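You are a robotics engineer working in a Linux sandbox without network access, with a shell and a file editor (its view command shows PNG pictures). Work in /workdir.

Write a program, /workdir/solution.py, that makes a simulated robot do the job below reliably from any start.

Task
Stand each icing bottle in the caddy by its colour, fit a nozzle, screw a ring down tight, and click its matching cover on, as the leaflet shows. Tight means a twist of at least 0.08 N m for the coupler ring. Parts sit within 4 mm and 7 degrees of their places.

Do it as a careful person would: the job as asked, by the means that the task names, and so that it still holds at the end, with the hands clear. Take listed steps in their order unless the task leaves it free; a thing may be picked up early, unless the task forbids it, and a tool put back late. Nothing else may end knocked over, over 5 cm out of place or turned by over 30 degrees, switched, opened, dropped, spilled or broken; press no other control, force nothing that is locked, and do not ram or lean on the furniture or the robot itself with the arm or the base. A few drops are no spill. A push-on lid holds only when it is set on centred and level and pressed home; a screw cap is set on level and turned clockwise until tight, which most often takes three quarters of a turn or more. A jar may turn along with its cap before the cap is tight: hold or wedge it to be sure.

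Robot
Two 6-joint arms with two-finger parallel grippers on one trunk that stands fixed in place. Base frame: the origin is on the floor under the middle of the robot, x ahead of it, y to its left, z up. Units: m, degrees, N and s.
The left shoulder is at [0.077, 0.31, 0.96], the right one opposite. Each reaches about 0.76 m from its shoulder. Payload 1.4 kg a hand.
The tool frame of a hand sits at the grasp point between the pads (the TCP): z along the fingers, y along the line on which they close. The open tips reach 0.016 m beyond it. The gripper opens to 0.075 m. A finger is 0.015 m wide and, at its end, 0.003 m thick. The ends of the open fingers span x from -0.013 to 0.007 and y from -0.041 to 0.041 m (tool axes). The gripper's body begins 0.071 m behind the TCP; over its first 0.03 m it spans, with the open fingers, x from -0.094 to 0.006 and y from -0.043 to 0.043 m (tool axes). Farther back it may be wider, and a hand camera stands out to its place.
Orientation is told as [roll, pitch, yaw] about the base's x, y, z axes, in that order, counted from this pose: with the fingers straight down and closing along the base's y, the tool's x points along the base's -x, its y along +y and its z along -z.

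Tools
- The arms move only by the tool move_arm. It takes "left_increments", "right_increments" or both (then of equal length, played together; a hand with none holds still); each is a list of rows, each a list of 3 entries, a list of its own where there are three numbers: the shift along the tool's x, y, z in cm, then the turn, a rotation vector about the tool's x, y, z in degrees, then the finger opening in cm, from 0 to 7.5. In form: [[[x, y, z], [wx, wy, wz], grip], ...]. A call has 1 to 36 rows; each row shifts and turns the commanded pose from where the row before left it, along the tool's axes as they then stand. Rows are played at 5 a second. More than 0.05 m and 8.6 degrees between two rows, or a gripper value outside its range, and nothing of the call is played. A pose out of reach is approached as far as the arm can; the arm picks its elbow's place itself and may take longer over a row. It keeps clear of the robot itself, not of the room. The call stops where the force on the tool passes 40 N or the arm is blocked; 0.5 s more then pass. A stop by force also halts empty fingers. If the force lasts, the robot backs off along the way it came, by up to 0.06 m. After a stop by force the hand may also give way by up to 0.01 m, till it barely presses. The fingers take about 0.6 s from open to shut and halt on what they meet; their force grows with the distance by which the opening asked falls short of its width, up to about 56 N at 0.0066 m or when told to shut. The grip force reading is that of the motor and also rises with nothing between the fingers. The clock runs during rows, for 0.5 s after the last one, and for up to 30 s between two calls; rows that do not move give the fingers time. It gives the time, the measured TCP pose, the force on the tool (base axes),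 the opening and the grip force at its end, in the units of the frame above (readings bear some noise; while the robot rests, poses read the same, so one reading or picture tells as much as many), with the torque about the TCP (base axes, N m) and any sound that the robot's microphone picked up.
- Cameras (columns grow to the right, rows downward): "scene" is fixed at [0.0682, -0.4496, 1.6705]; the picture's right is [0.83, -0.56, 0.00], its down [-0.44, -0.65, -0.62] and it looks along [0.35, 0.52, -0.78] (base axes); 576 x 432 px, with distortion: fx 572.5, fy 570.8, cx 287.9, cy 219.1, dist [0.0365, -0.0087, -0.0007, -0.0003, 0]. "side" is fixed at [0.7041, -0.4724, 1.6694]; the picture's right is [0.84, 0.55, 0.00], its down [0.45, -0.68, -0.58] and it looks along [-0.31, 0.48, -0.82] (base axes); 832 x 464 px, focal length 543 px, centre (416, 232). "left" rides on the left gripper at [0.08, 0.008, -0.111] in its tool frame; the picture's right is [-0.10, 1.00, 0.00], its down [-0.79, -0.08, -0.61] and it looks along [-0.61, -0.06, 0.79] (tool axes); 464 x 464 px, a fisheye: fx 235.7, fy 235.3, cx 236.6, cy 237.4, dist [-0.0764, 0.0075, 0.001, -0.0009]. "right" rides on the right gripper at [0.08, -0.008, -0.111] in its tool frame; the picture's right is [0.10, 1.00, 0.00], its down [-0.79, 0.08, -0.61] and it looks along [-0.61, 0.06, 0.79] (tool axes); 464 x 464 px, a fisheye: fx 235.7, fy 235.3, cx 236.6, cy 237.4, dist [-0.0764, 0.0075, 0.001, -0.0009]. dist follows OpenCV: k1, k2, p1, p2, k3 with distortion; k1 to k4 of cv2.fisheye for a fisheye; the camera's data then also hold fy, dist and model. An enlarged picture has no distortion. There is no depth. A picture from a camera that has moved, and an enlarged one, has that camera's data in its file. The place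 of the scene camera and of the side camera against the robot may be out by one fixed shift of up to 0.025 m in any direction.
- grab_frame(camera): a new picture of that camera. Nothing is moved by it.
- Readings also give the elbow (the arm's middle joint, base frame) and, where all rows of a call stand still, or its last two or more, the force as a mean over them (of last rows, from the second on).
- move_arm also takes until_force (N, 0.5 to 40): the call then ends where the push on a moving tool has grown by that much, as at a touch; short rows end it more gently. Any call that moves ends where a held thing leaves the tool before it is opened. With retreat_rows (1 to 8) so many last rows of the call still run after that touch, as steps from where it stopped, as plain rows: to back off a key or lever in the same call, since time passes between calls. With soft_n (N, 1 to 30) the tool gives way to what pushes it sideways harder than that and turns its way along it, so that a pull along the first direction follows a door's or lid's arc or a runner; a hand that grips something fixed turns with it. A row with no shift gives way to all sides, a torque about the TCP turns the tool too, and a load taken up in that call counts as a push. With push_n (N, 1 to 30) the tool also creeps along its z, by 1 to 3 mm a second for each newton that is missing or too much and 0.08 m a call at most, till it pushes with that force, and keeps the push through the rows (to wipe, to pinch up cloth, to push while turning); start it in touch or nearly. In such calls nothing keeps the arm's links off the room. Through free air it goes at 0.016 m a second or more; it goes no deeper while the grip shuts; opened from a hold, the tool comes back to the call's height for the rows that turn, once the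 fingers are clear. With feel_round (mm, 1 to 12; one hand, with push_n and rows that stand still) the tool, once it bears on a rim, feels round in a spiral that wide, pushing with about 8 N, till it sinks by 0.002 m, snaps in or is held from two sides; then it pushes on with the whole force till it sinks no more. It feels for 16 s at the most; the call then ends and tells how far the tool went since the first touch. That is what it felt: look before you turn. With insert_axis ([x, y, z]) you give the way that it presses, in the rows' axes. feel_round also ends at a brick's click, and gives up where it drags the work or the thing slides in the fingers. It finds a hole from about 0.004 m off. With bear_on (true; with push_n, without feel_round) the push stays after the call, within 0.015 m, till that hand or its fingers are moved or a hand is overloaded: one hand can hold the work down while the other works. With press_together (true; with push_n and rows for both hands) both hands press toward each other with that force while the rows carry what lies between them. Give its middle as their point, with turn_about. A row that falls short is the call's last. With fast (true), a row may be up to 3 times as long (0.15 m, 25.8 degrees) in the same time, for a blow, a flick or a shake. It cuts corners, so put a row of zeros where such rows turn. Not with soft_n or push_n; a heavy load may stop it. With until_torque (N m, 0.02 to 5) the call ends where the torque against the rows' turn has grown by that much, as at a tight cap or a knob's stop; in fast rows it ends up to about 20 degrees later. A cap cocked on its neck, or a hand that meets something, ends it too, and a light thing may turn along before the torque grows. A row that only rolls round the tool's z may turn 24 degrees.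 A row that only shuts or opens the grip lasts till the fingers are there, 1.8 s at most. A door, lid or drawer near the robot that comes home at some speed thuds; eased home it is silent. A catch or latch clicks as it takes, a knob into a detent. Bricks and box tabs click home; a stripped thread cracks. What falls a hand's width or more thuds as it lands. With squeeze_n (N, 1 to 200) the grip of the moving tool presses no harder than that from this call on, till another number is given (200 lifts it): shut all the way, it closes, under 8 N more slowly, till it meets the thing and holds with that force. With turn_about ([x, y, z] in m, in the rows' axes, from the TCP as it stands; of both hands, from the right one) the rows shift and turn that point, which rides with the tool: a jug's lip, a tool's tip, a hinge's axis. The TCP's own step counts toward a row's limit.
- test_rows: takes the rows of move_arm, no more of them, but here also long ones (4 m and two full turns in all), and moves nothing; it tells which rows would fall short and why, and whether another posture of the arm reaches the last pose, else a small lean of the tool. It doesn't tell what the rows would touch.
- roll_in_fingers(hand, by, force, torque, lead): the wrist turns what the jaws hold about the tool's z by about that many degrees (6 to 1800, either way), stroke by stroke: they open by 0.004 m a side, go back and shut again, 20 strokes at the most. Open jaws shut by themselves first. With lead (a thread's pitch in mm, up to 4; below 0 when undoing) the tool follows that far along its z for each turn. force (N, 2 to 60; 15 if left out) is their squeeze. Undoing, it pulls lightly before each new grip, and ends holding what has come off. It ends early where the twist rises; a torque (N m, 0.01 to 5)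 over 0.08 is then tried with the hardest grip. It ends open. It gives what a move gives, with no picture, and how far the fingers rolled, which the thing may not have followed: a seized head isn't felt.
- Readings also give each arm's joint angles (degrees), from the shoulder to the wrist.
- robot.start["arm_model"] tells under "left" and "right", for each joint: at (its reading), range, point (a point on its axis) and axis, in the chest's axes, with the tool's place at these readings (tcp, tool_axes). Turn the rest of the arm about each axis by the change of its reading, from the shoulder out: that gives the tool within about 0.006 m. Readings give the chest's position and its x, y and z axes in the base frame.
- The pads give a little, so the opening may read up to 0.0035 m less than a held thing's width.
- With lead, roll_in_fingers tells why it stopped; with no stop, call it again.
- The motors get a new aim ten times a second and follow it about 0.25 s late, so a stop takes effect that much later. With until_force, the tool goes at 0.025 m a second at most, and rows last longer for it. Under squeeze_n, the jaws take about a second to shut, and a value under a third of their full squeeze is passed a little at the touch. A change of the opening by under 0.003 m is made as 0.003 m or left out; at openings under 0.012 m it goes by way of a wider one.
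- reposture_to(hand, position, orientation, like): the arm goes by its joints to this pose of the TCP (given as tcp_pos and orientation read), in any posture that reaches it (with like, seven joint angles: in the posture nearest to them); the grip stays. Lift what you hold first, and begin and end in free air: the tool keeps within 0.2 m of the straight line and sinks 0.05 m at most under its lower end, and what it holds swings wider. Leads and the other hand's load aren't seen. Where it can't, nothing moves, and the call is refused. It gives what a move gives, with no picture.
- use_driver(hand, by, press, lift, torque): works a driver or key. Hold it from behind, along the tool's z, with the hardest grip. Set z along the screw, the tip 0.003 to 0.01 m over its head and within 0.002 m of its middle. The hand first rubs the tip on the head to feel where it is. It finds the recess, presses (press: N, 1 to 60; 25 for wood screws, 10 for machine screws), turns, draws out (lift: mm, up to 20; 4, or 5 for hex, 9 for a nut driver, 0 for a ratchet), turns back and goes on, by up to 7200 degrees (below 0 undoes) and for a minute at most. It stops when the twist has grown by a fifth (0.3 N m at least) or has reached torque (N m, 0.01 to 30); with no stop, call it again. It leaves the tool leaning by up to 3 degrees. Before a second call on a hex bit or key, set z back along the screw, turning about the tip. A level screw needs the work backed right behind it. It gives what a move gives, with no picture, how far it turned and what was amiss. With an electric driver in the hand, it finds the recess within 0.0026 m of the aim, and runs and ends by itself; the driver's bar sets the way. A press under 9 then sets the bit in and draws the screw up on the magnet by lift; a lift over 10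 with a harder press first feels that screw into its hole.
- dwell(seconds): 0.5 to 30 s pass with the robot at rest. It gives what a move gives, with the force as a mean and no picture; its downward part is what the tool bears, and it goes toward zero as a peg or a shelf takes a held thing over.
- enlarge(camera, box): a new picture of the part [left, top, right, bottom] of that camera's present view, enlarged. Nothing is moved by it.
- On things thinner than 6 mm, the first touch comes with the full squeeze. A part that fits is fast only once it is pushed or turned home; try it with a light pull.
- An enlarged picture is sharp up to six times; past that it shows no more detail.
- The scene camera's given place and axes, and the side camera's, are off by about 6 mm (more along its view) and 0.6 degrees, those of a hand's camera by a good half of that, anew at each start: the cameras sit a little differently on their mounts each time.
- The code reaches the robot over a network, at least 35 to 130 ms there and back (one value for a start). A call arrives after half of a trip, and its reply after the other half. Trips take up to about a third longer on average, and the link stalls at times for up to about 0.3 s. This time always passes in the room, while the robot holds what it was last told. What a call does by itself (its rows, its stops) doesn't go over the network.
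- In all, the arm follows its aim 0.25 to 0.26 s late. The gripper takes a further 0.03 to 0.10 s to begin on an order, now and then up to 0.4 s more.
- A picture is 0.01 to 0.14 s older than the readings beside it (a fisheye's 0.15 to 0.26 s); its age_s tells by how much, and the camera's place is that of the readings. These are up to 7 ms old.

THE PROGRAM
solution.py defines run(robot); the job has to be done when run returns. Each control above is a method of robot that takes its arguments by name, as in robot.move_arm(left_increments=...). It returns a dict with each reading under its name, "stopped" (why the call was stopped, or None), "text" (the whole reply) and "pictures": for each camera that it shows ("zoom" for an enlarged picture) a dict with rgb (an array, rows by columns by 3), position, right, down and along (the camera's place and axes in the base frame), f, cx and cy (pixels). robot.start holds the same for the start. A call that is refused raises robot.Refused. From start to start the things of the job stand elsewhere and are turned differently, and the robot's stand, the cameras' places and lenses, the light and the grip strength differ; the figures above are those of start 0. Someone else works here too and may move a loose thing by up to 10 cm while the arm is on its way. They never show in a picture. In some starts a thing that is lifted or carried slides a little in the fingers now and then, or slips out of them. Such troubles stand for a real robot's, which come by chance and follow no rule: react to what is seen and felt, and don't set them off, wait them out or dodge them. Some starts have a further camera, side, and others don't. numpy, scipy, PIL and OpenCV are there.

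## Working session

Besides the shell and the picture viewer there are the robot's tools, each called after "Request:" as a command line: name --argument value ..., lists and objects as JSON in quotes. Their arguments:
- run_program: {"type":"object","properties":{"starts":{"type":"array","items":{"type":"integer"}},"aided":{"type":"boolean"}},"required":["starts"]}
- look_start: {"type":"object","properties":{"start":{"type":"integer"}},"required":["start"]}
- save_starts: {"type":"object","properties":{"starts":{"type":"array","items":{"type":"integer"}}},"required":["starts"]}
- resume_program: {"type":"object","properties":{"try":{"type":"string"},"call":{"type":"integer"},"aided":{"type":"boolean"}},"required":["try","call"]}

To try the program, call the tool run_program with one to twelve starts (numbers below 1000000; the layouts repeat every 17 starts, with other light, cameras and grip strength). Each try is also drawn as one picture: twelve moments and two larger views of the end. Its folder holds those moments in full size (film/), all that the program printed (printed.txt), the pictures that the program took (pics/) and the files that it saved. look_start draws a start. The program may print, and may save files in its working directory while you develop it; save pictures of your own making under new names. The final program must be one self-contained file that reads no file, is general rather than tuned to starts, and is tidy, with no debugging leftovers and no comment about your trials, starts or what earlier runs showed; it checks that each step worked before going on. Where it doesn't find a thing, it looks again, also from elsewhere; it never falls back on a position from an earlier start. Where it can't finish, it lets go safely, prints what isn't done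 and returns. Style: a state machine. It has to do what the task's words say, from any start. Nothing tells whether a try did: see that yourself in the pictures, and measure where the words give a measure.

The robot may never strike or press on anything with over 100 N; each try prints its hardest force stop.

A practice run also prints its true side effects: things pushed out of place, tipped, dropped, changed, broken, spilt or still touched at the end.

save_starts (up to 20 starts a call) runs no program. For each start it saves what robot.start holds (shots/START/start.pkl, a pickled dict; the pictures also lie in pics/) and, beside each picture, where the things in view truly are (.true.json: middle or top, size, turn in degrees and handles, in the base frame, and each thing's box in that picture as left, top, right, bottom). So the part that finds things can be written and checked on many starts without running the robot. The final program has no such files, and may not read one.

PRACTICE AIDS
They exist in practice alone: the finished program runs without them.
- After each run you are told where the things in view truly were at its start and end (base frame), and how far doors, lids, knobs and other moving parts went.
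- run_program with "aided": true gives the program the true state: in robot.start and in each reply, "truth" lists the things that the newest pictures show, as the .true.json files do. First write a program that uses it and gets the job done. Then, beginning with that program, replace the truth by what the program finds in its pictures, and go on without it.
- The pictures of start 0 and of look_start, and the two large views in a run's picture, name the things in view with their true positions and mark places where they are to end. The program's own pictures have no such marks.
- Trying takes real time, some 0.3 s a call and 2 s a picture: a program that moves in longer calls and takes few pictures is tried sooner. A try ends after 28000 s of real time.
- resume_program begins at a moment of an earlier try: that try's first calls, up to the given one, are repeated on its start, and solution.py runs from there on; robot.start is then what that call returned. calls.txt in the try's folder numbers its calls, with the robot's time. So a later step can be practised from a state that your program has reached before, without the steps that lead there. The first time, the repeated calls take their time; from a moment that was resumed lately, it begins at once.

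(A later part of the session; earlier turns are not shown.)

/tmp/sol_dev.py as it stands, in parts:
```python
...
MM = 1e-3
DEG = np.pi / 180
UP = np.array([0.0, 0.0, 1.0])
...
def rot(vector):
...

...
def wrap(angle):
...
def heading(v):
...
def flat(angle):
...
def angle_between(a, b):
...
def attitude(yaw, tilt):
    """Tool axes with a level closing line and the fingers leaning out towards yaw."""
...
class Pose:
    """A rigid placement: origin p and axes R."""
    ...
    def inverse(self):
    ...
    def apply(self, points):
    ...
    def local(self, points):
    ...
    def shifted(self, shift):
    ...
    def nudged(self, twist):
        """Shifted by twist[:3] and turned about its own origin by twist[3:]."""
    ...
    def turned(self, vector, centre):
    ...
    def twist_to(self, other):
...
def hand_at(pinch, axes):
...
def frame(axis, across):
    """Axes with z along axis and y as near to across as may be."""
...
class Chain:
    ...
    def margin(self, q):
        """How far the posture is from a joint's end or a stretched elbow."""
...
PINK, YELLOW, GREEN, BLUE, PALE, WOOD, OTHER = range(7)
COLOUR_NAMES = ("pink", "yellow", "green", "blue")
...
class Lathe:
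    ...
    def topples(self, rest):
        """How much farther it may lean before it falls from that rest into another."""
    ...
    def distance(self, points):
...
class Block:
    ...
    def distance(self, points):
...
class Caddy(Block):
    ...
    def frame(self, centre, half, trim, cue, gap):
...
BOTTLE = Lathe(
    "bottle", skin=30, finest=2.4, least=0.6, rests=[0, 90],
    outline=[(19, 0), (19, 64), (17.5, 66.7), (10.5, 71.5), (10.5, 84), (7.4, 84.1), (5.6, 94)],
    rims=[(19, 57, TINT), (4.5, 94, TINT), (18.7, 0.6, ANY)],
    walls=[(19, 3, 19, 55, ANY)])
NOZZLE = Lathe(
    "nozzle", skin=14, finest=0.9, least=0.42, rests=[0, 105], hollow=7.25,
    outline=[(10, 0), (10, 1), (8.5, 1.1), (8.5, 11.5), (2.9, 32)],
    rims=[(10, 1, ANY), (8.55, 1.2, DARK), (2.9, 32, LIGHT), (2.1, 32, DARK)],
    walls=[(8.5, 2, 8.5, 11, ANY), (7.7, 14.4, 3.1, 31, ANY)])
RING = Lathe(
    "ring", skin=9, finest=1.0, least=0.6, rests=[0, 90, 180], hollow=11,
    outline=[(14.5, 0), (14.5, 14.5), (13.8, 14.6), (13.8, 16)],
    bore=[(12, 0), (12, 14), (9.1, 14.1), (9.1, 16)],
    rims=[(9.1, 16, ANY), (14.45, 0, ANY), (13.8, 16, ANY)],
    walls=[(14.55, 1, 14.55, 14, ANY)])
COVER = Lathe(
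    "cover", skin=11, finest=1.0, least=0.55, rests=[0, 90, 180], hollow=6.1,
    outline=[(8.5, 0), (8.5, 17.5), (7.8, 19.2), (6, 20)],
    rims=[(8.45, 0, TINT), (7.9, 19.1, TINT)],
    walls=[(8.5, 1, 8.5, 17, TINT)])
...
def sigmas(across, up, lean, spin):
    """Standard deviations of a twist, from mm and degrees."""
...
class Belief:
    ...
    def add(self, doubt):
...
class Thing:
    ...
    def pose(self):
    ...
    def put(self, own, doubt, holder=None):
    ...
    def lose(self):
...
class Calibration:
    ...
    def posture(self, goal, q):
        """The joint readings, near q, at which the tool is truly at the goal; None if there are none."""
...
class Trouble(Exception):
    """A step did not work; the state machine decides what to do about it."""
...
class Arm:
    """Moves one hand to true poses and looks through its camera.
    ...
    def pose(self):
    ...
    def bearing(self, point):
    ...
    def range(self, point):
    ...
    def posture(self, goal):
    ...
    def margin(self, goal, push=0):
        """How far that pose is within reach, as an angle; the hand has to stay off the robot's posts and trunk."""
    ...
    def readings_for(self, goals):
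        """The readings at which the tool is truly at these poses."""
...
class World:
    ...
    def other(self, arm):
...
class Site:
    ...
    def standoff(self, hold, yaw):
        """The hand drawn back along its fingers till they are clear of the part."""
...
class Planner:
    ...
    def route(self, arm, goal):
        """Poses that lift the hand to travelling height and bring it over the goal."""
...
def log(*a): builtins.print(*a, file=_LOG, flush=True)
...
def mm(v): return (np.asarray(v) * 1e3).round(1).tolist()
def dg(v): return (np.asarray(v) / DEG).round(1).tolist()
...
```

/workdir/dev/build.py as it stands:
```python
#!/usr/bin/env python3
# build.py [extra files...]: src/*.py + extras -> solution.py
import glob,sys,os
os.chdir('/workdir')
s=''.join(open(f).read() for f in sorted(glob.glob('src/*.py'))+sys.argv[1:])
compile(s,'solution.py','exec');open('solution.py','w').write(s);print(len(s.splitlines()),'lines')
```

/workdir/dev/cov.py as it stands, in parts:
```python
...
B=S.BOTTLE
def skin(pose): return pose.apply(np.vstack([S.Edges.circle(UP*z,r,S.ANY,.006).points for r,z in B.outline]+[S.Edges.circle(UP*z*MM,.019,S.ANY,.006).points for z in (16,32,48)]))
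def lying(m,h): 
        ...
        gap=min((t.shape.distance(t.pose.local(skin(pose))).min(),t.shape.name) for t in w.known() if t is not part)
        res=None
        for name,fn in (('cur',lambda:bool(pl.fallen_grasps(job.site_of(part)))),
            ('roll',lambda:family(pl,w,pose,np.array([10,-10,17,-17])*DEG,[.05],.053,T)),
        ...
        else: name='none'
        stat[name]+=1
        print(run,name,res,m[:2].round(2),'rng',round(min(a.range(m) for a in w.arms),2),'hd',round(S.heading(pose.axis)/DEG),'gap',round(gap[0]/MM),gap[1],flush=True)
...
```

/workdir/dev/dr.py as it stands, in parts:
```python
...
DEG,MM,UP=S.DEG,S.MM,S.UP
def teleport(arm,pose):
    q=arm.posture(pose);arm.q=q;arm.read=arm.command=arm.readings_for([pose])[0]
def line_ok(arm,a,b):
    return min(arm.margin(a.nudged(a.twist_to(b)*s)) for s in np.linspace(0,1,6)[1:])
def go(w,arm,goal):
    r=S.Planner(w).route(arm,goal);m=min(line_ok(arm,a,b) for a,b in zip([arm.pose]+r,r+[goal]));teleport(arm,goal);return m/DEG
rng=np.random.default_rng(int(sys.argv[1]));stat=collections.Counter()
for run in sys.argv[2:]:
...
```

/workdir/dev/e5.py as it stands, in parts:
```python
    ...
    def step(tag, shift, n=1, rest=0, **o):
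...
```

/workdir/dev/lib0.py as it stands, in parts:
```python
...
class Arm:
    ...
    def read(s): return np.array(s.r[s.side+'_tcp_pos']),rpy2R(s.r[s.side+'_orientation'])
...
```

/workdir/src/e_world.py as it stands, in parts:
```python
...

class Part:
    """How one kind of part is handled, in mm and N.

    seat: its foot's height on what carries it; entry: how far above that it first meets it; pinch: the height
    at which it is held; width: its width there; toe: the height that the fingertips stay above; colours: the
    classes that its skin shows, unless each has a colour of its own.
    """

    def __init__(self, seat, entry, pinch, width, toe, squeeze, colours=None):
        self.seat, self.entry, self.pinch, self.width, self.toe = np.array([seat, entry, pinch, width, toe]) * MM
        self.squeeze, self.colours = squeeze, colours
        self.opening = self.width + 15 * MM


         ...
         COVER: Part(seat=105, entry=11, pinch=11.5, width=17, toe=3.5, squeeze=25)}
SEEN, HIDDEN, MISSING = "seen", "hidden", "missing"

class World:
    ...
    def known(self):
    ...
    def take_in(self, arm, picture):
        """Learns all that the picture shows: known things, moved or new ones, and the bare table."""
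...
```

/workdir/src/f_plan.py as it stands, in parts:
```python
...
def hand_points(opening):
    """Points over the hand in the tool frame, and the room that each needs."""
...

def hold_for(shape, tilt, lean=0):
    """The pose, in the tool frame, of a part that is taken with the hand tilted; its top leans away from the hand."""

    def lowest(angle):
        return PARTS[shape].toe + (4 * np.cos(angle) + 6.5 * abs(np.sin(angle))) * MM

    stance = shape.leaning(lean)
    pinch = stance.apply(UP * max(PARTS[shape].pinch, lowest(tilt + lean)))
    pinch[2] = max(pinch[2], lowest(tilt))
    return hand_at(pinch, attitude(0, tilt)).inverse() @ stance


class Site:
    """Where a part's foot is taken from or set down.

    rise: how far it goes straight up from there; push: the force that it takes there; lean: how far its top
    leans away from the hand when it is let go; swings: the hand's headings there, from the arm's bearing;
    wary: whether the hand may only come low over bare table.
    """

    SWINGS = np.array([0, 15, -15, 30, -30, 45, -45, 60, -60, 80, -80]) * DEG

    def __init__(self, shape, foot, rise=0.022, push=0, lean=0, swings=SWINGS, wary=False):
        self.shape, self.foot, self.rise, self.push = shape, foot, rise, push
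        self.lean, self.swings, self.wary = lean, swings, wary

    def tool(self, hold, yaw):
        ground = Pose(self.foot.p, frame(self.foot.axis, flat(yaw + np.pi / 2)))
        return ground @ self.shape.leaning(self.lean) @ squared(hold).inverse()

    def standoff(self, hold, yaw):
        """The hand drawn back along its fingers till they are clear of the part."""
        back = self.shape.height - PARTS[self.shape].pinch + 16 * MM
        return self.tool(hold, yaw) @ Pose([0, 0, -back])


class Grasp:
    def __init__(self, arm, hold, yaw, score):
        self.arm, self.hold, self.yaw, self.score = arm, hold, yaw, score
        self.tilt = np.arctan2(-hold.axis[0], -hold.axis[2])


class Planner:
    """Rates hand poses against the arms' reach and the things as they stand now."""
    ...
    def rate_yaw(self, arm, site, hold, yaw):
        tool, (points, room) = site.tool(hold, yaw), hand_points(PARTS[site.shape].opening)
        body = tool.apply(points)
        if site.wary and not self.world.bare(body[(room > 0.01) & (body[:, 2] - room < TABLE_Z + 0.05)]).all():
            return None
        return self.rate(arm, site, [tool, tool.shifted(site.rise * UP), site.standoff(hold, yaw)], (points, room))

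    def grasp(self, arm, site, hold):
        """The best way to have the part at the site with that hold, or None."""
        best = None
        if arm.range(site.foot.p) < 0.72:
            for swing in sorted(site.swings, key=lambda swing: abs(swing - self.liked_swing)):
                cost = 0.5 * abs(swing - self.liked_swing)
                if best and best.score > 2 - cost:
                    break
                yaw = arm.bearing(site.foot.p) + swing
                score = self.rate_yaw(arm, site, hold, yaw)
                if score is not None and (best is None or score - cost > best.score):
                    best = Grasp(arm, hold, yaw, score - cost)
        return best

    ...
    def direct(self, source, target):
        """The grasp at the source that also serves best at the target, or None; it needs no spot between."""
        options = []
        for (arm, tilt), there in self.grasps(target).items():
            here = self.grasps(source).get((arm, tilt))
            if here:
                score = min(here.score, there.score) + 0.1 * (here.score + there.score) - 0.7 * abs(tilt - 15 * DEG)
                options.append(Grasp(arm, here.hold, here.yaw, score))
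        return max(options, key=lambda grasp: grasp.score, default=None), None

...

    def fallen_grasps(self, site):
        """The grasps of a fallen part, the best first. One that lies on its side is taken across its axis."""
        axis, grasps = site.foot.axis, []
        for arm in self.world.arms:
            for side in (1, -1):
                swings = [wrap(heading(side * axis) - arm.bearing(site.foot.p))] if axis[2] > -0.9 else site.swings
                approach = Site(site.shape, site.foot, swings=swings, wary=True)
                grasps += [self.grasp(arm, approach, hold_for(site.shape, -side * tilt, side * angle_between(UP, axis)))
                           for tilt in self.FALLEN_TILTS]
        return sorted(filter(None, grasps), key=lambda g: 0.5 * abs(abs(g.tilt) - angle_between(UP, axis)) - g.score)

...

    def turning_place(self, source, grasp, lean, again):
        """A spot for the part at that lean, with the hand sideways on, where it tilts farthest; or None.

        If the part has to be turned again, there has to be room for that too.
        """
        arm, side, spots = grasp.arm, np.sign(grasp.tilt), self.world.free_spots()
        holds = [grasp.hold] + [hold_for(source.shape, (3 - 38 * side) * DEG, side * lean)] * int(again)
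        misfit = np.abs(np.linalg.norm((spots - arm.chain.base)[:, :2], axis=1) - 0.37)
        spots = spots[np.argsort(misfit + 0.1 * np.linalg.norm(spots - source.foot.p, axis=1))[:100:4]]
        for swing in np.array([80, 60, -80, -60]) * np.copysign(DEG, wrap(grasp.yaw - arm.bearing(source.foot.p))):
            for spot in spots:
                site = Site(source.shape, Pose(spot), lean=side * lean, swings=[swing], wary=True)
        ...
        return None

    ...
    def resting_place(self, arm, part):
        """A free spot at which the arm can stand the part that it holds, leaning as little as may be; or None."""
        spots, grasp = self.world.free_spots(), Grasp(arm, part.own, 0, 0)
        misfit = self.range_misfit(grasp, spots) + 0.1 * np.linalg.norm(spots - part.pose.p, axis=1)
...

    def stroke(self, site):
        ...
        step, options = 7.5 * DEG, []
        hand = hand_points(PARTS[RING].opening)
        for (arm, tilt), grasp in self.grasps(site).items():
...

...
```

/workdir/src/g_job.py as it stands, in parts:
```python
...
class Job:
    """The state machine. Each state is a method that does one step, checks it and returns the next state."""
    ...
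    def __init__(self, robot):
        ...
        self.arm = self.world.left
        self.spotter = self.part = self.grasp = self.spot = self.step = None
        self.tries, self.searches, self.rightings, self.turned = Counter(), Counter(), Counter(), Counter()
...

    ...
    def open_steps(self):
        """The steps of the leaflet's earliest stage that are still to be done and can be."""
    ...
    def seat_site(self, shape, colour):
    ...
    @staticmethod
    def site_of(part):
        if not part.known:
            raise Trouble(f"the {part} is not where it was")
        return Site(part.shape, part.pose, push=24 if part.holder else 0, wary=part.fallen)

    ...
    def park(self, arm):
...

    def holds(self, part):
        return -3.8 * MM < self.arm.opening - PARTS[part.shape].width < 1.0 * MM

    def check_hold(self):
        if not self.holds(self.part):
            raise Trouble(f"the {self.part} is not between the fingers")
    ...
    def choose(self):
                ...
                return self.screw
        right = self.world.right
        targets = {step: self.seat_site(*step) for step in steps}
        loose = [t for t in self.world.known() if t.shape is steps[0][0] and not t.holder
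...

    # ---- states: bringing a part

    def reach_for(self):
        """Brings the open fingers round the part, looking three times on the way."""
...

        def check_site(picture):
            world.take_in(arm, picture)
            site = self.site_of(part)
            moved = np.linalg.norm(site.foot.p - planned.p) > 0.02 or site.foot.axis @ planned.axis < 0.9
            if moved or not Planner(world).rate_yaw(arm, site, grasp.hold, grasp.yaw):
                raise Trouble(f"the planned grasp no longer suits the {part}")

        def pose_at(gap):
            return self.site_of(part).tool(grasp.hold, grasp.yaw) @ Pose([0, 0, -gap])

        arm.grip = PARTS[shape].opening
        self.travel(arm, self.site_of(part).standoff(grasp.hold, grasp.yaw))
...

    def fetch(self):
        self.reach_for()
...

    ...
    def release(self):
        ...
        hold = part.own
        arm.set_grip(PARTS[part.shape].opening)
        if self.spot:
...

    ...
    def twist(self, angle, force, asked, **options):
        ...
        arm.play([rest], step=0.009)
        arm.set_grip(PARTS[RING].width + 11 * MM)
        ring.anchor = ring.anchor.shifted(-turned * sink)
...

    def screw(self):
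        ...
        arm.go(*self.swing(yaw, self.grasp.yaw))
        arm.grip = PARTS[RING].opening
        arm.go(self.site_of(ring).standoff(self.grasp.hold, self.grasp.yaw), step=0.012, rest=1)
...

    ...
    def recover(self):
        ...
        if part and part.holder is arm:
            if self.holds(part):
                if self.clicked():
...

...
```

```bash
cd /workdir && python3 - <<'EOF'
import re
def sub(path, old, new, count=1):
    s=open(path).read(); assert s.count(old)>=1,(path,old); 
    if count==1: assert s.count(old)==1,(path,old,s.count(old))
    open(path,'w').write(s.replace(old,new))
E,F,G='src/e_world.py','src/f_plan.py','src/g_job.py'
s=open(E).read()
a=s.index('class Part:');b=s.index('SEEN, HIDDEN, MISSING =')
s=s[:a]+'''class Pinch:
    """One way for the pads to take a part, in mm and degrees.

    height: how far they are from its foot; width: its width there; slack: how much wider they open for it;
    roll: how far the hand is turned about the axis of a part that lies on its side.
    """

    def __init__(self, height, width, slack=15, roll=0):
        self.height, self.width, self.opening = np.array([height, width, width + slack]) * MM
        self.roll = roll * DEG


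class Part:
    """How one kind of part is handled, in mm and N.

    seat: its foot's height on what carries it; entry: how far above that it first meets it; toe: the height that
    the fingertips stay above; colours: the classes that its skin shows, unless each has a colour of its own;
    spares: other pinches, the best first, for when it lies far out or against something.
    """

    def __init__(self, seat, entry, pinch, toe, squeeze, colours=None, spares=()):
        self.seat, self.entry, self.toe = np.array([seat, entry, toe]) * MM
        self.pinch, self.squeeze, self.colours, self.spares = pinch, squeeze, colours, spares


BOTTLE_SPARES = ([Pinch(height, 38) for height in (30, 12)]
                 + [Pinch(height, 38, 9, roll) for roll in (0, 11, -11, 22, -22) for height in (50, 30, 12)]
                 + [Pinch(79, 21, 10, roll) for roll in (0, 16, -16, 32, -32)])
PARTS = {BOTTLE: Part(seat=8, entry=20, pinch=Pinch(50, 38), toe=3.5, squeeze=15, spares=BOTTLE_SPARES),
         NOZZLE: Part(seat=84, entry=10, pinch=Pinch(7, 17), toe=4.8, squeeze=22, colours=range(OTHER + 1)),
         RING: Part(seat=80, entry=36, pinch=Pinch(8.5, 29), toe=3.5, squeeze=15, colours=[PALE]),
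         COVER: Part(seat=105, entry=11, pinch=Pinch(11.5, 17), toe=3.5, squeeze=25)}
'''+s[b:]
open(E,'w').write(s)

sub(F,'''def hold_for(shape, tilt, lean=0):''','''def hold_for(shape, tilt, lean=0, pinch=None):''')
sub(F,'''    pinch = stance.apply(UP * max(PARTS[shape].pinch, lowest(tilt + lean)))
    pinch[2] = max(pinch[2], lowest(tilt))
    return hand_at(pinch, attitude(0, tilt)).inverse() @ stance''','''    point = stance.apply(UP * max((pinch or PARTS[shape].pinch).height, lowest(tilt + lean)))
    point[2] = max(point[2], lowest(tilt))
    return hand_at(point, attitude(0, tilt)).inverse() @ stance''')
sub(F,'''    wary: whether the hand may only come low over bare table.''','''    wary: whether the hand may only come low over bare table; pinch: how it is taken, if not as usual.''')
sub(F,'''swings=SWINGS, wary=False):
        self.shape, self.foot, self.rise, self.push = shape, foot, rise, push
        self.lean, self.swings, self.wary = lean, swings, wary

    def tool(self, hold, yaw):
        ground = Pose(self.foot.p, frame(self.foot.axis, flat(yaw + np.pi / 2)))''','''swings=SWINGS, wary=False, pinch=None):
        self.shape, self.foot, self.rise, self.push = shape, foot, rise, push
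        self.lean, self.swings, self.wary, self.pinch = lean, swings, wary, pinch or PARTS[shape].pinch

    def tool(self, hold, yaw):
        across = rot(self.pinch.roll * self.foot.axis) @ flat(yaw + np.pi / 2)
        ground = Pose(self.foot.p, frame(self.foot.axis, across))''')
sub(F,'PARTS[self.shape].pinch + 16','PARTS[self.shape].pinch.height + 16')
sub(F,'''    def __init__(self, arm, hold, yaw, score):
        self.arm, self.hold, self.yaw, self.score = arm, hold, yaw, score''','''    def __init__(self, arm, hold, yaw=0, score=0, pinch=None):
        self.arm, self.hold, self.yaw, self.score, self.pinch = arm, hold, yaw, score, pinch''')
sub(F,'hand_points(PARTS[site.shape].opening)','hand_points(site.pinch.opening)')
sub(F,'Grasp(arm, hold, yaw, score - cost)','Grasp(arm, hold, yaw, score - cost, site.pinch)')
sub(F,'Grasp(arm, here.hold, here.yaw, score)','Grasp(arm, here.hold, here.yaw, score, here.pinch)')
sub(F,'Grasp(arm, part.own, 0, 0)','Grasp(arm, part.own)')
sub(F,'hand_points(PARTS[RING].opening)','hand_points(site.pinch.opening)')
s=open(F).read()
a=s.index('    def fallen_grasps');b=s.index('    def turning_place')
s=s[:a]+'''    def fallen_grasps(self, site, pinch):
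        """The grasps of a fallen part with that pinch. One that lies on its side is taken across its axis."""
        shape, axis, grasps = site.shape, site.foot.axis, []
        shut = hand_points(pinch.width + 4 * MM)[0]
        for side in (1, -1):
            holds = [hold_for(shape, -side * tilt, side * angle_between(UP, axis), pinch) for tilt in self.FALLEN_TILTS]
            holds = [hold for hold in holds if shape.distance(hold.local(shut)).min() > 0]
            for arm in self.world.arms:
                swings = [wrap(heading(side * axis) - arm.bearing(site.foot.p))] if axis[2] > -0.9 else site.swings
                approach = Site(shape, site.foot, swings=swings, wary=True, pinch=pinch)
                grasps += filter(None, (self.grasp(arm, approach, hold) for hold in holds))
        return grasps

    def righting(self, source):
        """A grasp of a fallen part, and a free spot at which to let it go: upright, or else ready to be turned."""
        shape, fall = source.shape, angle_between(UP, source.foot.axis)
        for pinches in ([source.pinch], PARTS[shape].spares):
            grasps = [grasp for pinch in pinches for grasp in self.fallen_grasps(source, pinch)]
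            grasps.sort(key=lambda g: 0.5 * abs(abs(g.tilt) - fall) + 0.03 * pinches.index(g.pinch) - g.score)
            for rest in shape.rests:
                for lean in rest + np.arange(0, 0.75 * shape.topples(rest), 6 * DEG):
                    for grasp in grasps[:20]:
                        near = abs(abs(grasp.tilt) - lean) < 52 * DEG
                        spot = near and self.turning_place(source, grasp, lean, rest > 0)
                        if spot:
                            return grasp, spot
        return None, None

'''+s[b:]
open(F,'w').write(s)

sub(G,'self.spotter = self.part = self.grasp = self.spot = self.step = None','self.spotter = self.part = self.grasp = self.pinch = self.spot = self.step = None')
sub(G,'''    def site_of(part):''','''    def site_of(part, pinch=None):''')
sub(G,'wary=part.fallen)','wary=part.fallen, pinch=pinch)')
sub(G,'''    def holds(self, part):
        return -3.8 * MM < self.arm.opening - PARTS[part.shape].width < 1.0 * MM

    def check_hold(self):
        if not self.holds(self.part):''','''    def holds(self):
        return -3.8 * MM < self.arm.opening - self.pinch.width < 1.0 * MM

    def check_hold(self):
        if not self.holds():''')
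sub(G,'if self.holds(part):','if self.holds():')
s=open(G).read()
a=s.index('        right = self.world.right\n');b=s.index('    # ---- states: bringing a part')
s=s[:a]+'''        shape, colour = steps[0]
        pairs = [(step, part) for step in steps for part in self.world.known()
                 if part.shape is shape and not part.holder and part.colour in (None, step[1])]
        if self.plan_righting(pairs, 4) or self.plan_bringing(pairs) or self.plan_righting(pairs, self.MOST_TRIES):
            return self.fetch
        self.step, self.part = steps[0], None
        if not pairs:
            self.tries[self.step] = self.MOST_TRIES
            raise Trouble(f"no {shape.name} is found for the {COLOUR_NAMES[colour]} stack")
        for _, part in pairs:
            if part.known and part.losses:
                part.lose()
        raise Trouble(f"there is no way to bring a {shape.name} to its place")

    def plan_bringing(self, pairs):
        """Picks a step, an upright part for it and a grasp; those far from the right arm come first."""
        sources = {part: self.site_of(part) for _, part in pairs if not part.fallen}
        targets = {step: self.seat_site(*step) for step, _ in pairs}
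        right = self.world.right
        pairs = sorted((pair for pair in pairs if pair[1] in sources), key=lambda pair: (
            self.tries[pair[0]], -right.range(targets[pair[0]].foot.p), -right.range(pair[1].pose.p)))
        self.step = next(iter(targets), None)
        for planner in (self.planner(self.AMPLE_MARGIN), self.planner()):
            for way in (planner.direct, planner.relay):
                for self.step, self.part in pairs:
                    self.grasp, self.spot = way(sources[self.part], targets[self.step])
                    if self.grasp:
                        return True
        return False

    def plan_righting(self, pairs, most):
        """Picks a fallen part that has been tried less often than that, a grasp and a spot to turn it at."""
        for self.part, self.step in {part: step for step, part in reversed(pairs)}.items():
            if self.part.fallen and self.rightings[self.part] < most:
                self.grasp, self.spot = Planner(self.world, self.AMPLE_MARGIN).righting(self.site_of(self.part))
                if self.grasp:
                    self.rightings[self.part] += 1
                    return True
        return False

'''+s[b:]
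a=s.index('    def reach_for(self):');b=s.index('    def fetch(self):')
t=s[a:b]
t=t.replace('''        def check_site(picture):
            world.take_in(arm, picture)
            site = self.site_of(part)
            moved = np.linalg.norm(site.foot.p - planned.p) > 0.02 or site.foot.axis @ planned.axis < 0.9
            if moved or not Planner(world).rate_yaw(arm, site, grasp.hold, grasp.yaw):''','''        def site():
            return self.site_of(part, grasp.pinch)

        def check_site(picture):
            world.take_in(arm, picture)
            moved = np.linalg.norm(site().foot.p - planned.p) > 0.02 or site().foot.axis @ planned.axis < 0.9
            if moved or not Planner(world).rate_yaw(arm, site(), grasp.hold, grasp.yaw):''')
t=t.replace('self.site_of(part).','site().').replace('arm.grip = PARTS[shape].opening','self.pinch, arm.grip = grasp.pinch, grasp.pinch.opening')
s=s[:a]+t+s[b:]
s=s.replace('PARTS[part.shape].opening','site.pinch.opening').replace('PARTS[RING].width + 11','self.pinch.width + 11').replace('arm.grip = PARTS[RING].opening','arm.grip = self.pinch.opening')
open(G,'w').write(s)
EOF
diff -u keep/src_v3/g_job.py src/g_job.py | head -230
```

```text
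--- keep/src_v3/g_job.py	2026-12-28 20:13:48.070359206 +0000
+++ src/g_job.py	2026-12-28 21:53:08.327491148 +0000
@@ -18,7 +18,7 @@
     def __init__(self, robot):
         self.world = World(robot)
         self.arm = self.world.left
-        self.spotter = self.part = self.grasp = self.spot = self.step = None
+        self.spotter = self.part = self.grasp = self.pinch = self.spot = self.step = None
         self.tries, self.searches, self.rightings, self.turned = Counter(), Counter(), Counter(), Counter()
         self.parked = set()
         self.troubles, self.failures, self.hint = 0, 0, None
@@ -73,10 +73,10 @@
         return self.spot or self.seat_site(*self.step)
 
     @staticmethod
-    def site_of(part):
+    def site_of(part, pinch=None):
         if not part.known:
             raise Trouble(f"the {part} is not where it was")
-        return Site(part.shape, part.pose, push=24 if part.holder else 0, wary=part.fallen)
+        return Site(part.shape, part.pose, push=24 if part.holder else 0, wary=part.fallen, pinch=pinch)
 
     # ---- moving and looking
 
@@ -155,11 +155,11 @@
                 arm.follow(arm.readings_for([pose_at(left)]), step=0.008)
                 return left
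 
-    def holds(self, part):
-        return -3.8 * MM < self.arm.opening - PARTS[part.shape].width < 1.0 * MM
+    def holds(self):
+        return -3.8 * MM < self.arm.opening - self.pinch.width < 1.0 * MM
 
     def check_hold(self):
-        if not self.holds(self.part):
+        if not self.holds():
             raise Trouble(f"the {self.part} is not between the fingers")
 
     # ---- states: finding things and choosing the next step
@@ -220,36 +220,45 @@
             self.part = self.seated(*self.step)
             if self.part:
                 return self.screw
+        shape, colour = steps[0]
+        pairs = [(step, part) for step in steps for part in self.world.known()
+                 if part.shape is shape and not part.holder and part.colour in (None, step[1])]
+        if self.plan_righting(pairs, 4) or self.plan_bringing(pairs) or self.plan_righting(pairs, self.MOST_TRIES):
+            return self.fetch
+        self.step, self.part = steps[0], None
+        if not pairs:
+            self.tries[self.step] = self.MOST_TRIES
+            raise Trouble(f"no {shape.name} is found for the {COLOUR_NAMES[colour]} stack")
+        for _, part in pairs:
+            if part.known and part.losses:
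+                part.lose()
+        raise Trouble(f"there is no way to bring a {shape.name} to its place")
+
+    def plan_bringing(self, pairs):
+        """Picks a step, an upright part for it and a grasp; those far from the right arm come first."""
+        sources = {part: self.site_of(part) for _, part in pairs if not part.fallen}
+        targets = {step: self.seat_site(*step) for step, _ in pairs}
         right = self.world.right
-        targets = {step: self.seat_site(*step) for step in steps}
-        loose = [t for t in self.world.known() if t.shape is steps[0][0] and not t.holder
-                 and t.colour in [None] + [colour for _, colour in steps]]
-        sources = {t: self.site_of(t) for t in loose if not t.fallen}
-        pairs = [(step, part) for step in steps for part in sources if part.colour in (None, step[1])]
-        pairs.sort(key=lambda pair: (self.tries[pair[0]], -right.range(targets[pair[0]].foot.p),
-                                     -right.range(pair[1].pose.p)))
-        self.step = steps[0]
+        pairs = sorted((pair for pair in pairs if pair[1] in sources), key=lambda pair: (
+            self.tries[pair[0]], -right.range(targets[pair[0]].foot.p), -right.range(pair[1].pose.p)))
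+        self.step = next(iter(targets), None)
         for planner in (self.planner(self.AMPLE_MARGIN), self.planner()):
             for way in (planner.direct, planner.relay):
                 for self.step, self.part in pairs:
                     self.grasp, self.spot = way(sources[self.part], targets[self.step])
                     if self.grasp:
-                        return self.fetch
-        self.step = steps[0]
-        for self.part in loose:
-            if self.part.fallen and self.rightings[self.part] < self.MOST_TRIES:
-                self.rightings[self.part] += 1
+                        return True
+        return False
+
+    def plan_righting(self, pairs, most):
+        """Picks a fallen part that has been tried less often than that, a grasp and a spot to turn it at."""
+        for self.part, self.step in {part: step for step, part in reversed(pairs)}.items():
+            if self.part.fallen and self.rightings[self.part] < most:
                 self.grasp, self.spot = Planner(self.world, self.AMPLE_MARGIN).righting(self.site_of(self.part))
                 if self.grasp:
-                    return self.fetch
-        self.part = None
-        if not loose:
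-            self.tries[self.step] = self.MOST_TRIES
-            raise Trouble(f"no {steps[0][0].name} is found for the {COLOUR_NAMES[steps[0][1]]} stack")
-        for part in loose:
-            if part.losses:
-                part.lose()
-        raise Trouble(f"there is no way to bring a {steps[0][0].name} to its place")
+                    self.rightings[self.part] += 1
+                    return True
+        return False
 
     # ---- states: bringing a part
 
@@ -259,22 +268,24 @@
         arm, shape, planned = grasp.arm, part.shape, part.pose
         radius = min(shape.span + 0.02, 0.06)
 
+        def site():
+            return self.site_of(part, grasp.pinch)
+
         def check_site(picture):
             world.take_in(arm, picture)
-            site = self.site_of(part)
-            moved = np.linalg.norm(site.foot.p - planned.p) > 0.02 or site.foot.axis @ planned.axis < 0.9
-            if moved or not Planner(world).rate_yaw(arm, site, grasp.hold, grasp.yaw):
+            moved = np.linalg.norm(site().foot.p - planned.p) > 0.02 or site().foot.axis @ planned.axis < 0.9
+            if moved or not Planner(world).rate_yaw(arm, site(), grasp.hold, grasp.yaw):
                 raise Trouble(f"the planned grasp no longer suits the {part}")
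 
         def pose_at(gap):
-            return self.site_of(part).tool(grasp.hold, grasp.yaw) @ Pose([0, 0, -gap])
+            return site().tool(grasp.hold, grasp.yaw) @ Pose([0, 0, -gap])
 
-        arm.grip = PARTS[shape].opening
-        self.travel(arm, self.site_of(part).standoff(grasp.hold, grasp.yaw))
+        self.pinch, arm.grip = grasp.pinch, grasp.pinch.opening
+        self.travel(arm, site().standoff(grasp.hold, grasp.yaw))
         check_site(arm.photograph() if shape is BOTTLE or part.holder else arm.photograph(part.middle, 0.075))
         if shape is not BOTTLE:
             self.watch(part.middle)
-        if not arm.go(self.site_of(part).standoff(grasp.hold, grasp.yaw), step=0.02, rest=1):
+        if not arm.go(site().standoff(grasp.hold, grasp.yaw), step=0.02, rest=1):
             raise Trouble(f"something is in the way over the {part}")
         if part.losses:
             check_site(arm.photograph(part.middle, radius))
@@ -375,7 +386,7 @@
     def release(self):
         arm, part, site = self.arm, self.part, self.destination()
         hold = part.own
-        arm.set_grip(PARTS[part.shape].opening)
+        arm.set_grip(site.pinch.opening)
         if self.spot:
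             part.put(site.foot, sigmas(2.5, 0.5, 0.5, 0))
         else:
@@ -479,7 +490,7 @@
             arm.play([rest], step=0.009, rest=1)
             arm.command = arm.read
         arm.play([rest], step=0.009)
-        arm.set_grip(PARTS[RING].width + 11 * MM)
+        arm.set_grip(self.pinch.width + 11 * MM)
         ring.anchor = ring.anchor.shifted(-turned * sink)
         ring.loosen(sigmas(0.05, 0.3, 0.1, 0))
         ring.holder.loosen(sigmas(0.6, 0, 0.1, 0))
@@ -512,7 +523,7 @@
             self.turned[ring] += turned
             yaw, strokes = first - turned, strokes + 1
         arm.go(*self.swing(yaw, self.grasp.yaw))
-        arm.grip = PARTS[RING].opening
+        arm.grip = self.pinch.opening
         arm.go(self.site_of(ring).standoff(self.grasp.hold, self.grasp.yaw), step=0.012, rest=1)
         ring.loosen(sigmas(0.3, 1.5, 2, 0))
         self.look(ring.pose.p, 0.045, ring)
@@ -528,7 +539,7 @@
         arm, part, then = self.arm, self.part, self.choose
         arm.play([arm.read], step=0.008)
         if part and part.holder is arm:
-            if self.holds(part):
+            if self.holds():
                 if self.clicked():
                     return self.release
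                 part.loosen(self.world.KNOCK)
```

```bash
cd /workdir && python3 - <<'EOF'
G='src/g_job.py'
s=open(G).read()
a=s.index('        shape, colour = steps[0]\n');b=s.index('    # ---- states: bringing a part')
s=s[:a]+'''        shape, colour = self.step = steps[0]
        loose = [t for t in self.world.known() if t.shape is shape and not t.holder]
        pairs = [(step, part) for step in steps for part in loose if part.colour in (None, step[1])]
        if not pairs:
            self.tries[self.step] = self.MOST_TRIES
            raise Trouble(f"no {shape.name} is found for the {COLOUR_NAMES[colour]} stack")
        fallen = {part: step for step, part in reversed(pairs) if part.fallen}
        upright = [(step, part) for step, part in pairs if not part.fallen]
        if self.plan_righting(fallen, 4) or self.plan_bringing(upright) or self.plan_righting(fallen, self.MOST_TRIES):
            return self.fetch
        for part in loose:
            if part.losses:
                part.lose()
        raise Trouble(f"there is no way to bring a {shape.name} to its place")

    def plan_bringing(self, pairs):
        """Picks one of these steps with its upright part, and a grasp; those far from the right arm come first."""
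        targets = {step: self.seat_site(*step) for step, _ in pairs}
        sources = {part: self.site_of(part) for _, part in pairs}
        distance = self.world.right.range
        pairs.sort(key=lambda pair: (self.tries[pair[0]], -distance(targets[pair[0]].foot.p),
                                     -distance(pair[1].pose.p)))
        for planner in (self.planner(self.AMPLE_MARGIN), self.planner()):
            for way in (planner.direct, planner.relay):
                for step, part in pairs:
                    self.grasp, self.spot = way(sources[part], targets[step])
                    if self.grasp:
                        self.step, self.part = step, part
                        return True
        return False

    def plan_righting(self, fallen, most):
        """Picks a fallen part that has been tried less often than that, a grasp and a spot to turn it at."""
        for part, step in fallen.items():
            if self.rightings[part] < most:
                self.grasp, self.spot = Planner(self.world, self.AMPLE_MARGIN).righting(self.site_of(part))
                if self.grasp:
                    self.step, self.part = step, part
                    self.rightings[part] += 1
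                    return True
        return False

'''+s[b:]
open(G,'w').write(s)
EOF
cat > dev/x8.py <<'EOF'


# dev only: bottle stage, each bottle let go once in mid-travel
_RNG = []; _DROPPED = set(); _ARMED = []
_travel8 = Job.travel
def travel(self, arm, goal):
    if not _RNG: _RNG.append(np.random.default_rng(int(abs(self.world.left.read.p[0]) * 1e7) % 100000))
    p = self.part
    if p and p.in_hand and not self.spot and p not in _DROPPED:
        _DROPPED.add(p); self.park(self.world.other(arm)); _ARMED.append(p)
    _travel8(self, arm, goal)
Job.travel = travel
_rows8 = Arm.rows
def rows(self, path, step, turn):
    out = _rows8(self, path, step, turn)
    if _ARMED:
        p = _ARMED.pop(); n = len(out); k = int(_RNG[0].integers(n // 4, max(n - 2, n // 4 + 1)))
        for r in out[k:k + 3]: r[2] = self.opening * 100 + 1.2
        log('DROP', p, k, n)
    return out
Arm.rows = rows
_righting8 = Planner.righting
def righting(self, source):
    t = time.time(); g, spot = _righting8(self, source); m = source.foot.apply(source.shape.middle)
    log('RIGHTING at', mm(m), 'hd', dg(heading(source.foot.axis)), f'{time.time() - t:.0f}s', g and (g.arm.side, 'pinch', mm(g.pinch.height), mm(g.pinch.opening), 'roll', dg(g.pinch.roll), 'tilt', dg(g.tilt), round(float(g.score), 2), 'lean', dg(spot.lean)))
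    return g, spot
Planner.righting = righting
def STOP(job, name):
    st = job.open_steps()
    return name == 'choose' and job.world.caddy.known and (not st or st[0][0] is not BOTTLE) or time.time() - _T0 > 3300
EOF
python3 - <<'EOF'
s=open('/workdir/dev/cov.py').read()
a=s.index("        res=None\n");b=s.index("        stat[name]+=1")
s2=s[:a]+'''        t=time.time();g,spot=pl.righting(job.site_of(part));res=None
        name='none' if not g else 'cur' if g.pinch is S.PARTS[B].pinch else 'neck' if g.pinch.width<.03 else 'spare'
        if g:
            res=(g.arm.side[0],round(g.pinch.height/MM),round(g.pinch.roll/DEG),round(g.tilt/DEG),round(float(g.score),2),round(spot.lean/DEG),round(time.time()-t))
            src=job.site_of(part,g.pinch);arm=g.arm;arm.grip=g.pinch.opening
            try:
                teleport(arm,S.hand_at([0.25,0.46*arm.sign,0.96],S.attitude(0,8*DEG)))
                m1=go(w,arm,src.standoff(g.hold,g.yaw));tool=src.tool(g.hold,g.yaw);teleport(arm,tool.shifted(.022*UP))
                low=tool.apply(S.hand_points(g.pinch.opening)[0])[:,2].min()-.74
                part.put(g.hold,S.sigmas(1,1,1,0),arm);arm.grip=0
                g2=S.Planner(w).grasp(arm,spot,g.hold);m2=go(w,arm,spot.tool(g.hold,g2.yaw).shifted(spot.rise*UP));res+=(round(m1),round(m2),round(low/MM,1))
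            except S.Trouble as e: name='route';res+=(str(e),)
'''+s[b:]
s2=s2.replace("def skin(",'''def teleport(arm,pose):
    q=arm.posture(pose);arm.q=q;arm.read=arm.command=arm.readings_for([pose])[0]
def line_ok(arm,a,b):
    return min(arm.margin(a.nudged(a.twist_to(b)*s)) for s in np.linspace(0,1,6)[1:])
def go(w,arm,goal):
    r=S.Planner(w).route(arm,goal);m=min(line_ok(arm,a,b) for a,b in zip([arm.pose]+r,r+[goal]));teleport(arm,goal);return m/DEG
def skin(''',1)
open('/workdir/dev/cov2.py','w').write(s2)
EOF
cd dev && (timeout 570 python3 cov2.py 1 117 118 119 120 121 122 123 124 > /tmp/c1.txt 2>&1 & sleep 3; timeout 560 python3 cov2.py 2 125 126 127 128 129 130 131 132 133 > /tmp/c2.txt 2>&1; wait); cat /tmp/c1.txt /tmp/c2.txt | grep -v " cur " | tail -120;  cat /tmp/c1.txt /tmp/c2.txt | grep -c " cur "
```

```text
117 spare ('l', 12, -11, 90, 1.35, 90, 3, 13, 5, np.float64(10.0)) [0.6  0.26] rng 0.54 hd 66 gap 1 leaflet
118 neck ('r', 79, 0, -46, 1.87, -6, 10, 22, 5, np.float64(11.3)) [0.35 0.26] rng 0.29 hd -102 gap 1 bottle
118 neck ('r', 79, 0, -55, 1.77, -12, 7, 22, 4, np.float64(11.7)) [0.34 0.26] rng 0.28 hd -89 gap 7 bottle
118 neck ('l', 79, -16, -50, 1.8, 0, 4, 24, 7, np.float64(6.6)) [0.42 0.21] rng 0.37 hd 180 gap 0 caddy
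119 spare ('l', 30, 11, 114, 0.88, 90, 1, 6, 6, np.float64(7.6)) [0.55 0.38] rng 0.5 hd 57 gap 4 bottle
119 spare ('l', 30, 22, -55, 1.31, -6, 2, 22, 3, np.float64(2.3)) [0.64 0.37] rng 0.58 hd -91 gap 0 leaflet
119 neck ('l', 79, -16, 90, 1.22, 90, 3, 13, 12, np.float64(10.1)) [0.61 0.18] rng 0.56 hd 71 gap 0 caddy
120 neck ('r', 79, 16, -60, 0.75, -12, 3, 16, 4, np.float64(7.2)) [0.36 0.06] rng 0.39 hd -92 gap 0 caddy
120 spare ('l', 12, 11, 90, 1.19, 90, 5, 24, 22, np.float64(10.0)) [0.36 0.18] rng 0.32 hd -74 gap 1 caddy
120 spare ('r', 50, -22, 90, 1.04, 96, 3, 14, 3, np.float64(5.4)) [0.28 0.28] rng 0.23 hd 176 gap 0 bottle
121 spare ('l', 12, 0, -90, 1.42, -90, 4, 10, 11, np.float64(15.0)) [0.48 0.25] rng 0.43 hd -115 gap 1 caddy
121 spare ('l', 12, 0, 114, 1.7, 90, 4, 22, 23, np.float64(12.5)) [0.39 0.25] rng 0.34 hd -39 gap 0 bottle
121 neck ('l', 79, 0, -60, 1.72, -12, 3, 22, 5, np.float64(12.0)) [0.36 0.18] rng 0.32 hd 123 gap 9 bottle
122 neck ('l', 79, 16, -50, 1.58, 0, 4, 15, 4, np.float64(6.6)) [0.51 0.19] rng 0.46 hd 114 gap 1 caddy
122 spare ('l', 12, 0, -90, 1.16, -90, 4, 4, 7, np.float64(15.0)) [0.53 0.13] rng 0.5 hd -99 gap 1 caddy
122 neck ('l', 79, 0, -50, 1.83, 0, 2, 24, 4, np.float64(11.4)) [0.47 0.29] rng 0.41 hd -160 gap 1 bottle
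122 spare ('l', 12, 11, 102, 1.54, 90, 3, 21, 6, np.float64(8.7)) [0.57 0.09] rng 0.55 hd -72 gap 0 leaflet
122 spare ('l', 12, 0, 114, 1.84, 90, 3, 22, 25, np.float64(12.5)) [0.36 0.35] rng 0.31 hd -7 gap 1 bottle
123 neck ('l', 79, -16, 90, 1.2, 90, 2, 14, 13, np.float64(10.1)) [0.62 0.27] rng 0.56 hd 84 gap 0 leaflet
123 spare ('l', 50, -11, 90, 1.28, 90, 3, 13, 9, np.float64(10.0)) [0.6  0.19] rng 0.55 hd 67 gap 9 leaflet
123 neck ('l', 79, -16, -55, 0.54, -6, 3, 14, 3, np.float64(6.9)) [0.61 0.09] rng 0.59 hd 84 gap 1 leaflet
123 spare ('r', 12, 11, 114, 1.99, 90, 4, 15, 7, np.float64(7.6)) [0.42 0.17] rng 0.38 hd 52 gap 9 bottle
124 spare ('l', 12, 0, 114, 1.88, 90, 1, 22, 19, np.float64(12.5)) [0.63 0.34] rng 0.57 hd 17 gap 0 leaflet
124 spare ('l', 12, 0, 114, 1.98, 90, 2, 16, 9, np.float64(12.5)) [0.64 0.44] rng 0.6 hd 15 gap 84 leaflet
124 spare ('l', 12, 0, 90, 1.59, 90, 4, 16, 16, np.float64(15.0)) [0.45 0.15] rng 0.42 hd -65 gap 1 caddy
124 spare ('l', 50, -11, -46, 1.72, 0, 2, 22, 5, np.float64(6.3)) [0.69 0.51] rng 0.67 hd 164 gap 145 bottle
124 spare ('l', 12, 11, 114, 0.91, 90, 1, 15, 4, np.float64(7.6)) [0.67 0.36] rng 0.62 hd -26 gap 1 leaflet
124 spare ('l', 12, 0, 102, 1.48, 90, 1, 6, 10, np.float64(13.6)) [0.58 0.3 ] rng 0.52 hd -56 gap 0 caddy
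124 spare ('l', 12, 0, 90, 1.46, 90, 5, 11, 11, np.float64(15.0)) [ 0.37 -0.01] rng 0.42 hd 12 gap 1 nozzle
Counter({'cur': 64, 'spare': 19, 'neck': 10, 'off': 3})
125 spare ('l', 30, 22, 102, 1.33, 90, 2, 5, 5, np.float64(4.1)) [0.66 0.18] rng 0.61 hd -84 gap 16 leaflet
125 none None [0.62 0.11] rng 0.59 hd 5 gap 1 caddy
125 spare ('l', 30, -11, 114, 1.66, 90, 2, 3, 4, np.float64(7.6)) [0.64 0.15] rng 0.6 hd 21 gap 6 leaflet
125 spare ('l', 12, 11, 102, 1.15, 90, 6, 17, 3, np.float64(8.7)) [0.55 0.01] rng 0.57 hd -67 gap 0 caddy
126 spare ('r', 30, 0, 102, 1.51, 90, 4, 16, 19, np.float64(13.6)) [ 0.48 -0.15] rng 0.45 hd -8 gap 1 nozzle
126 spare ('l', 12, -22, 102, 1.84, 90, 3, 25, 31, np.float64(4.1)) [0.49 0.29] rng 0.43 hd 15 gap 2 bottle
126 spare ('l', 12, 0, -102, 1.89, -90, 2, 15, 16, np.float64(13.8)) [0.21 0.09] rng 0.26 hd 112 gap 187 caddy
127 spare ('l', 30, 22, -55, 1.53, -6, 2, 20, 4, np.float64(2.3)) [0.54 0.27] rng 0.48 hd -127 gap 4 leaflet
127 spare ('l', 12, 0, 90, 1.6, 90, 3, 19, 18, np.float64(15.0)) [0.39 0.14] rng 0.37 hd -67 gap 1 caddy
128 spare ('l', 12, 11, 90, 0.52, 90, 4, 25, 25, np.float64(10.0)) [0.46 0.16] rng 0.42 hd -82 gap 1 caddy
128 spare ('l', 12, 11, 90, 1.56, 90, 5, 25, 26, np.float64(10.0)) [0.45 0.12] rng 0.43 hd -71 gap 1 caddy
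128 neck ('l', 79, 0, -50, 1.98, 0, 2, 26, 5, np.float64(11.4)) [0.51 0.24] rng 0.46 hd 175 gap 1 caddy
128 neck ('l', 79, 16, -60, -0.15, -12, 2, 7, -3, np.float64(7.2)) [0.63 0.26] rng 0.58 hd -91 gap 1 leaflet
129 spare ('l', 30, 0, -90, 1.48, -90, 3, 8, 10, np.float64(15.0)) [0.51 0.25] rng 0.45 hd -122 gap 0 caddy
129 spare ('l', 50, -22, -50, 0.63, 0, 3, 21, 4, np.float64(2.1)) [0.47 0.28] rng 0.41 hd 118 gap 2 bottle
129 spare ('l', 30, -22, 90, 1.43, 90, 2, 17, 14, np.float64(5.4)) [0.62 0.27] rng 0.57 hd 59 gap 1 leaflet
130 spare ('l', 12, -11, -90, 0.79, -90, 6, 4, 10, np.float64(10.0)) [ 0.45 -0.01] rng 0.48 hd 78 gap 1 caddy
130 neck ('l', 79, -16, -50, 1.68, 0, 2, 21, 5, np.float64(6.6)) [0.45 0.4 ] rng 0.4 hd 154 gap 0 bottle
130 spare ('l', 12, 0, 114, 1.82, 90, 3, 19, 22, np.float64(12.5)) [0.5  0.26] rng 0.44 hd -24 gap 0 caddy
130 neck ('r', 79, 32, -68, 1.03, -90, 3, 24, 10, np.float64(3.8)) [0.45 0.  ] rng 0.49 hd -93 gap 1 caddy
130 spare ('l', 30, 11, 90, 1.41, 90, 5, 18, 16, np.float64(10.0)) [0.46 0.24] rng 0.4 hd -70 gap 1 caddy
131 spare ('r', 12, 0, -80, 0.98, -90, 3, 5, 3, np.float64(13.8)) [ 0.5  -0.06] rng 0.5 hd -170 gap 1 caddy
131 none None [0.38 0.06] rng 0.4 hd 108 gap 0 caddy
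131 spare ('l', 12, 0, -90, 1.79, -90, 5, 10, 9, np.float64(15.0)) [0.47 0.2 ] rng 0.42 hd 139 gap 1 caddy
131 none None [0.38 0.04] rng 0.42 hd 107 gap 0 caddy
132 spare ('r', 12, 0, 102, 1.58, 90, 5, 12, 5, np.float64(13.6)) [0.36 0.15] rng 0.34 hd 11 gap 7 bottle
132 neck ('l', 79, 0, 90, 1.74, 90, 3, 6, 6, np.float64(15.0)) [0.4  0.11] rng 0.39 hd -2 gap 4 caddy
132 spare ('r', 12, 0, -50, 1.81, -12, 3, 26, 15, np.float64(11.4)) [ 0.5  -0.27] rng 0.44 hd 159 gap 1 nozzle
132 spare ('r', 12, -11, 102, 1.35, 90, 3, 8, 8, np.float64(8.7)) [0.34 0.09] rng 0.35 hd 20 gap 0 caddy
132 neck ('l', 79, -32, -46, 0.88, 0, 3, 22, 6, np.float64(2.6)) [0.52 0.08] rng 0.51 hd 91 gap 1 leaflet
132 spare ('l', 12, 0, 90, 1.52, 90, 5, 13, 13, np.float64(15.0)) [0.43 0.09] rng 0.42 hd -80 gap 1 caddy
133 spare ('l', 30, 22, -55, 1.6, -6, 6, 5, 3, np.float64(2.3)) [0.56 0.17] rng 0.52 hd 123 gap 6 leaflet
133 neck ('l', 79, -32, 90, 1.76, 90, 2, 6, 11, np.float64(5.8)) [0.5  0.18] rng 0.46 hd 10 gap 0 caddy
Counter({'cur': 75, 'spare': 23, 'neck': 7, 'none': 3})
139
```

```bash
cd /workdir && python3 dev/build.py dev/debug.py dev/x8.py
```

```text
2411 lines
```

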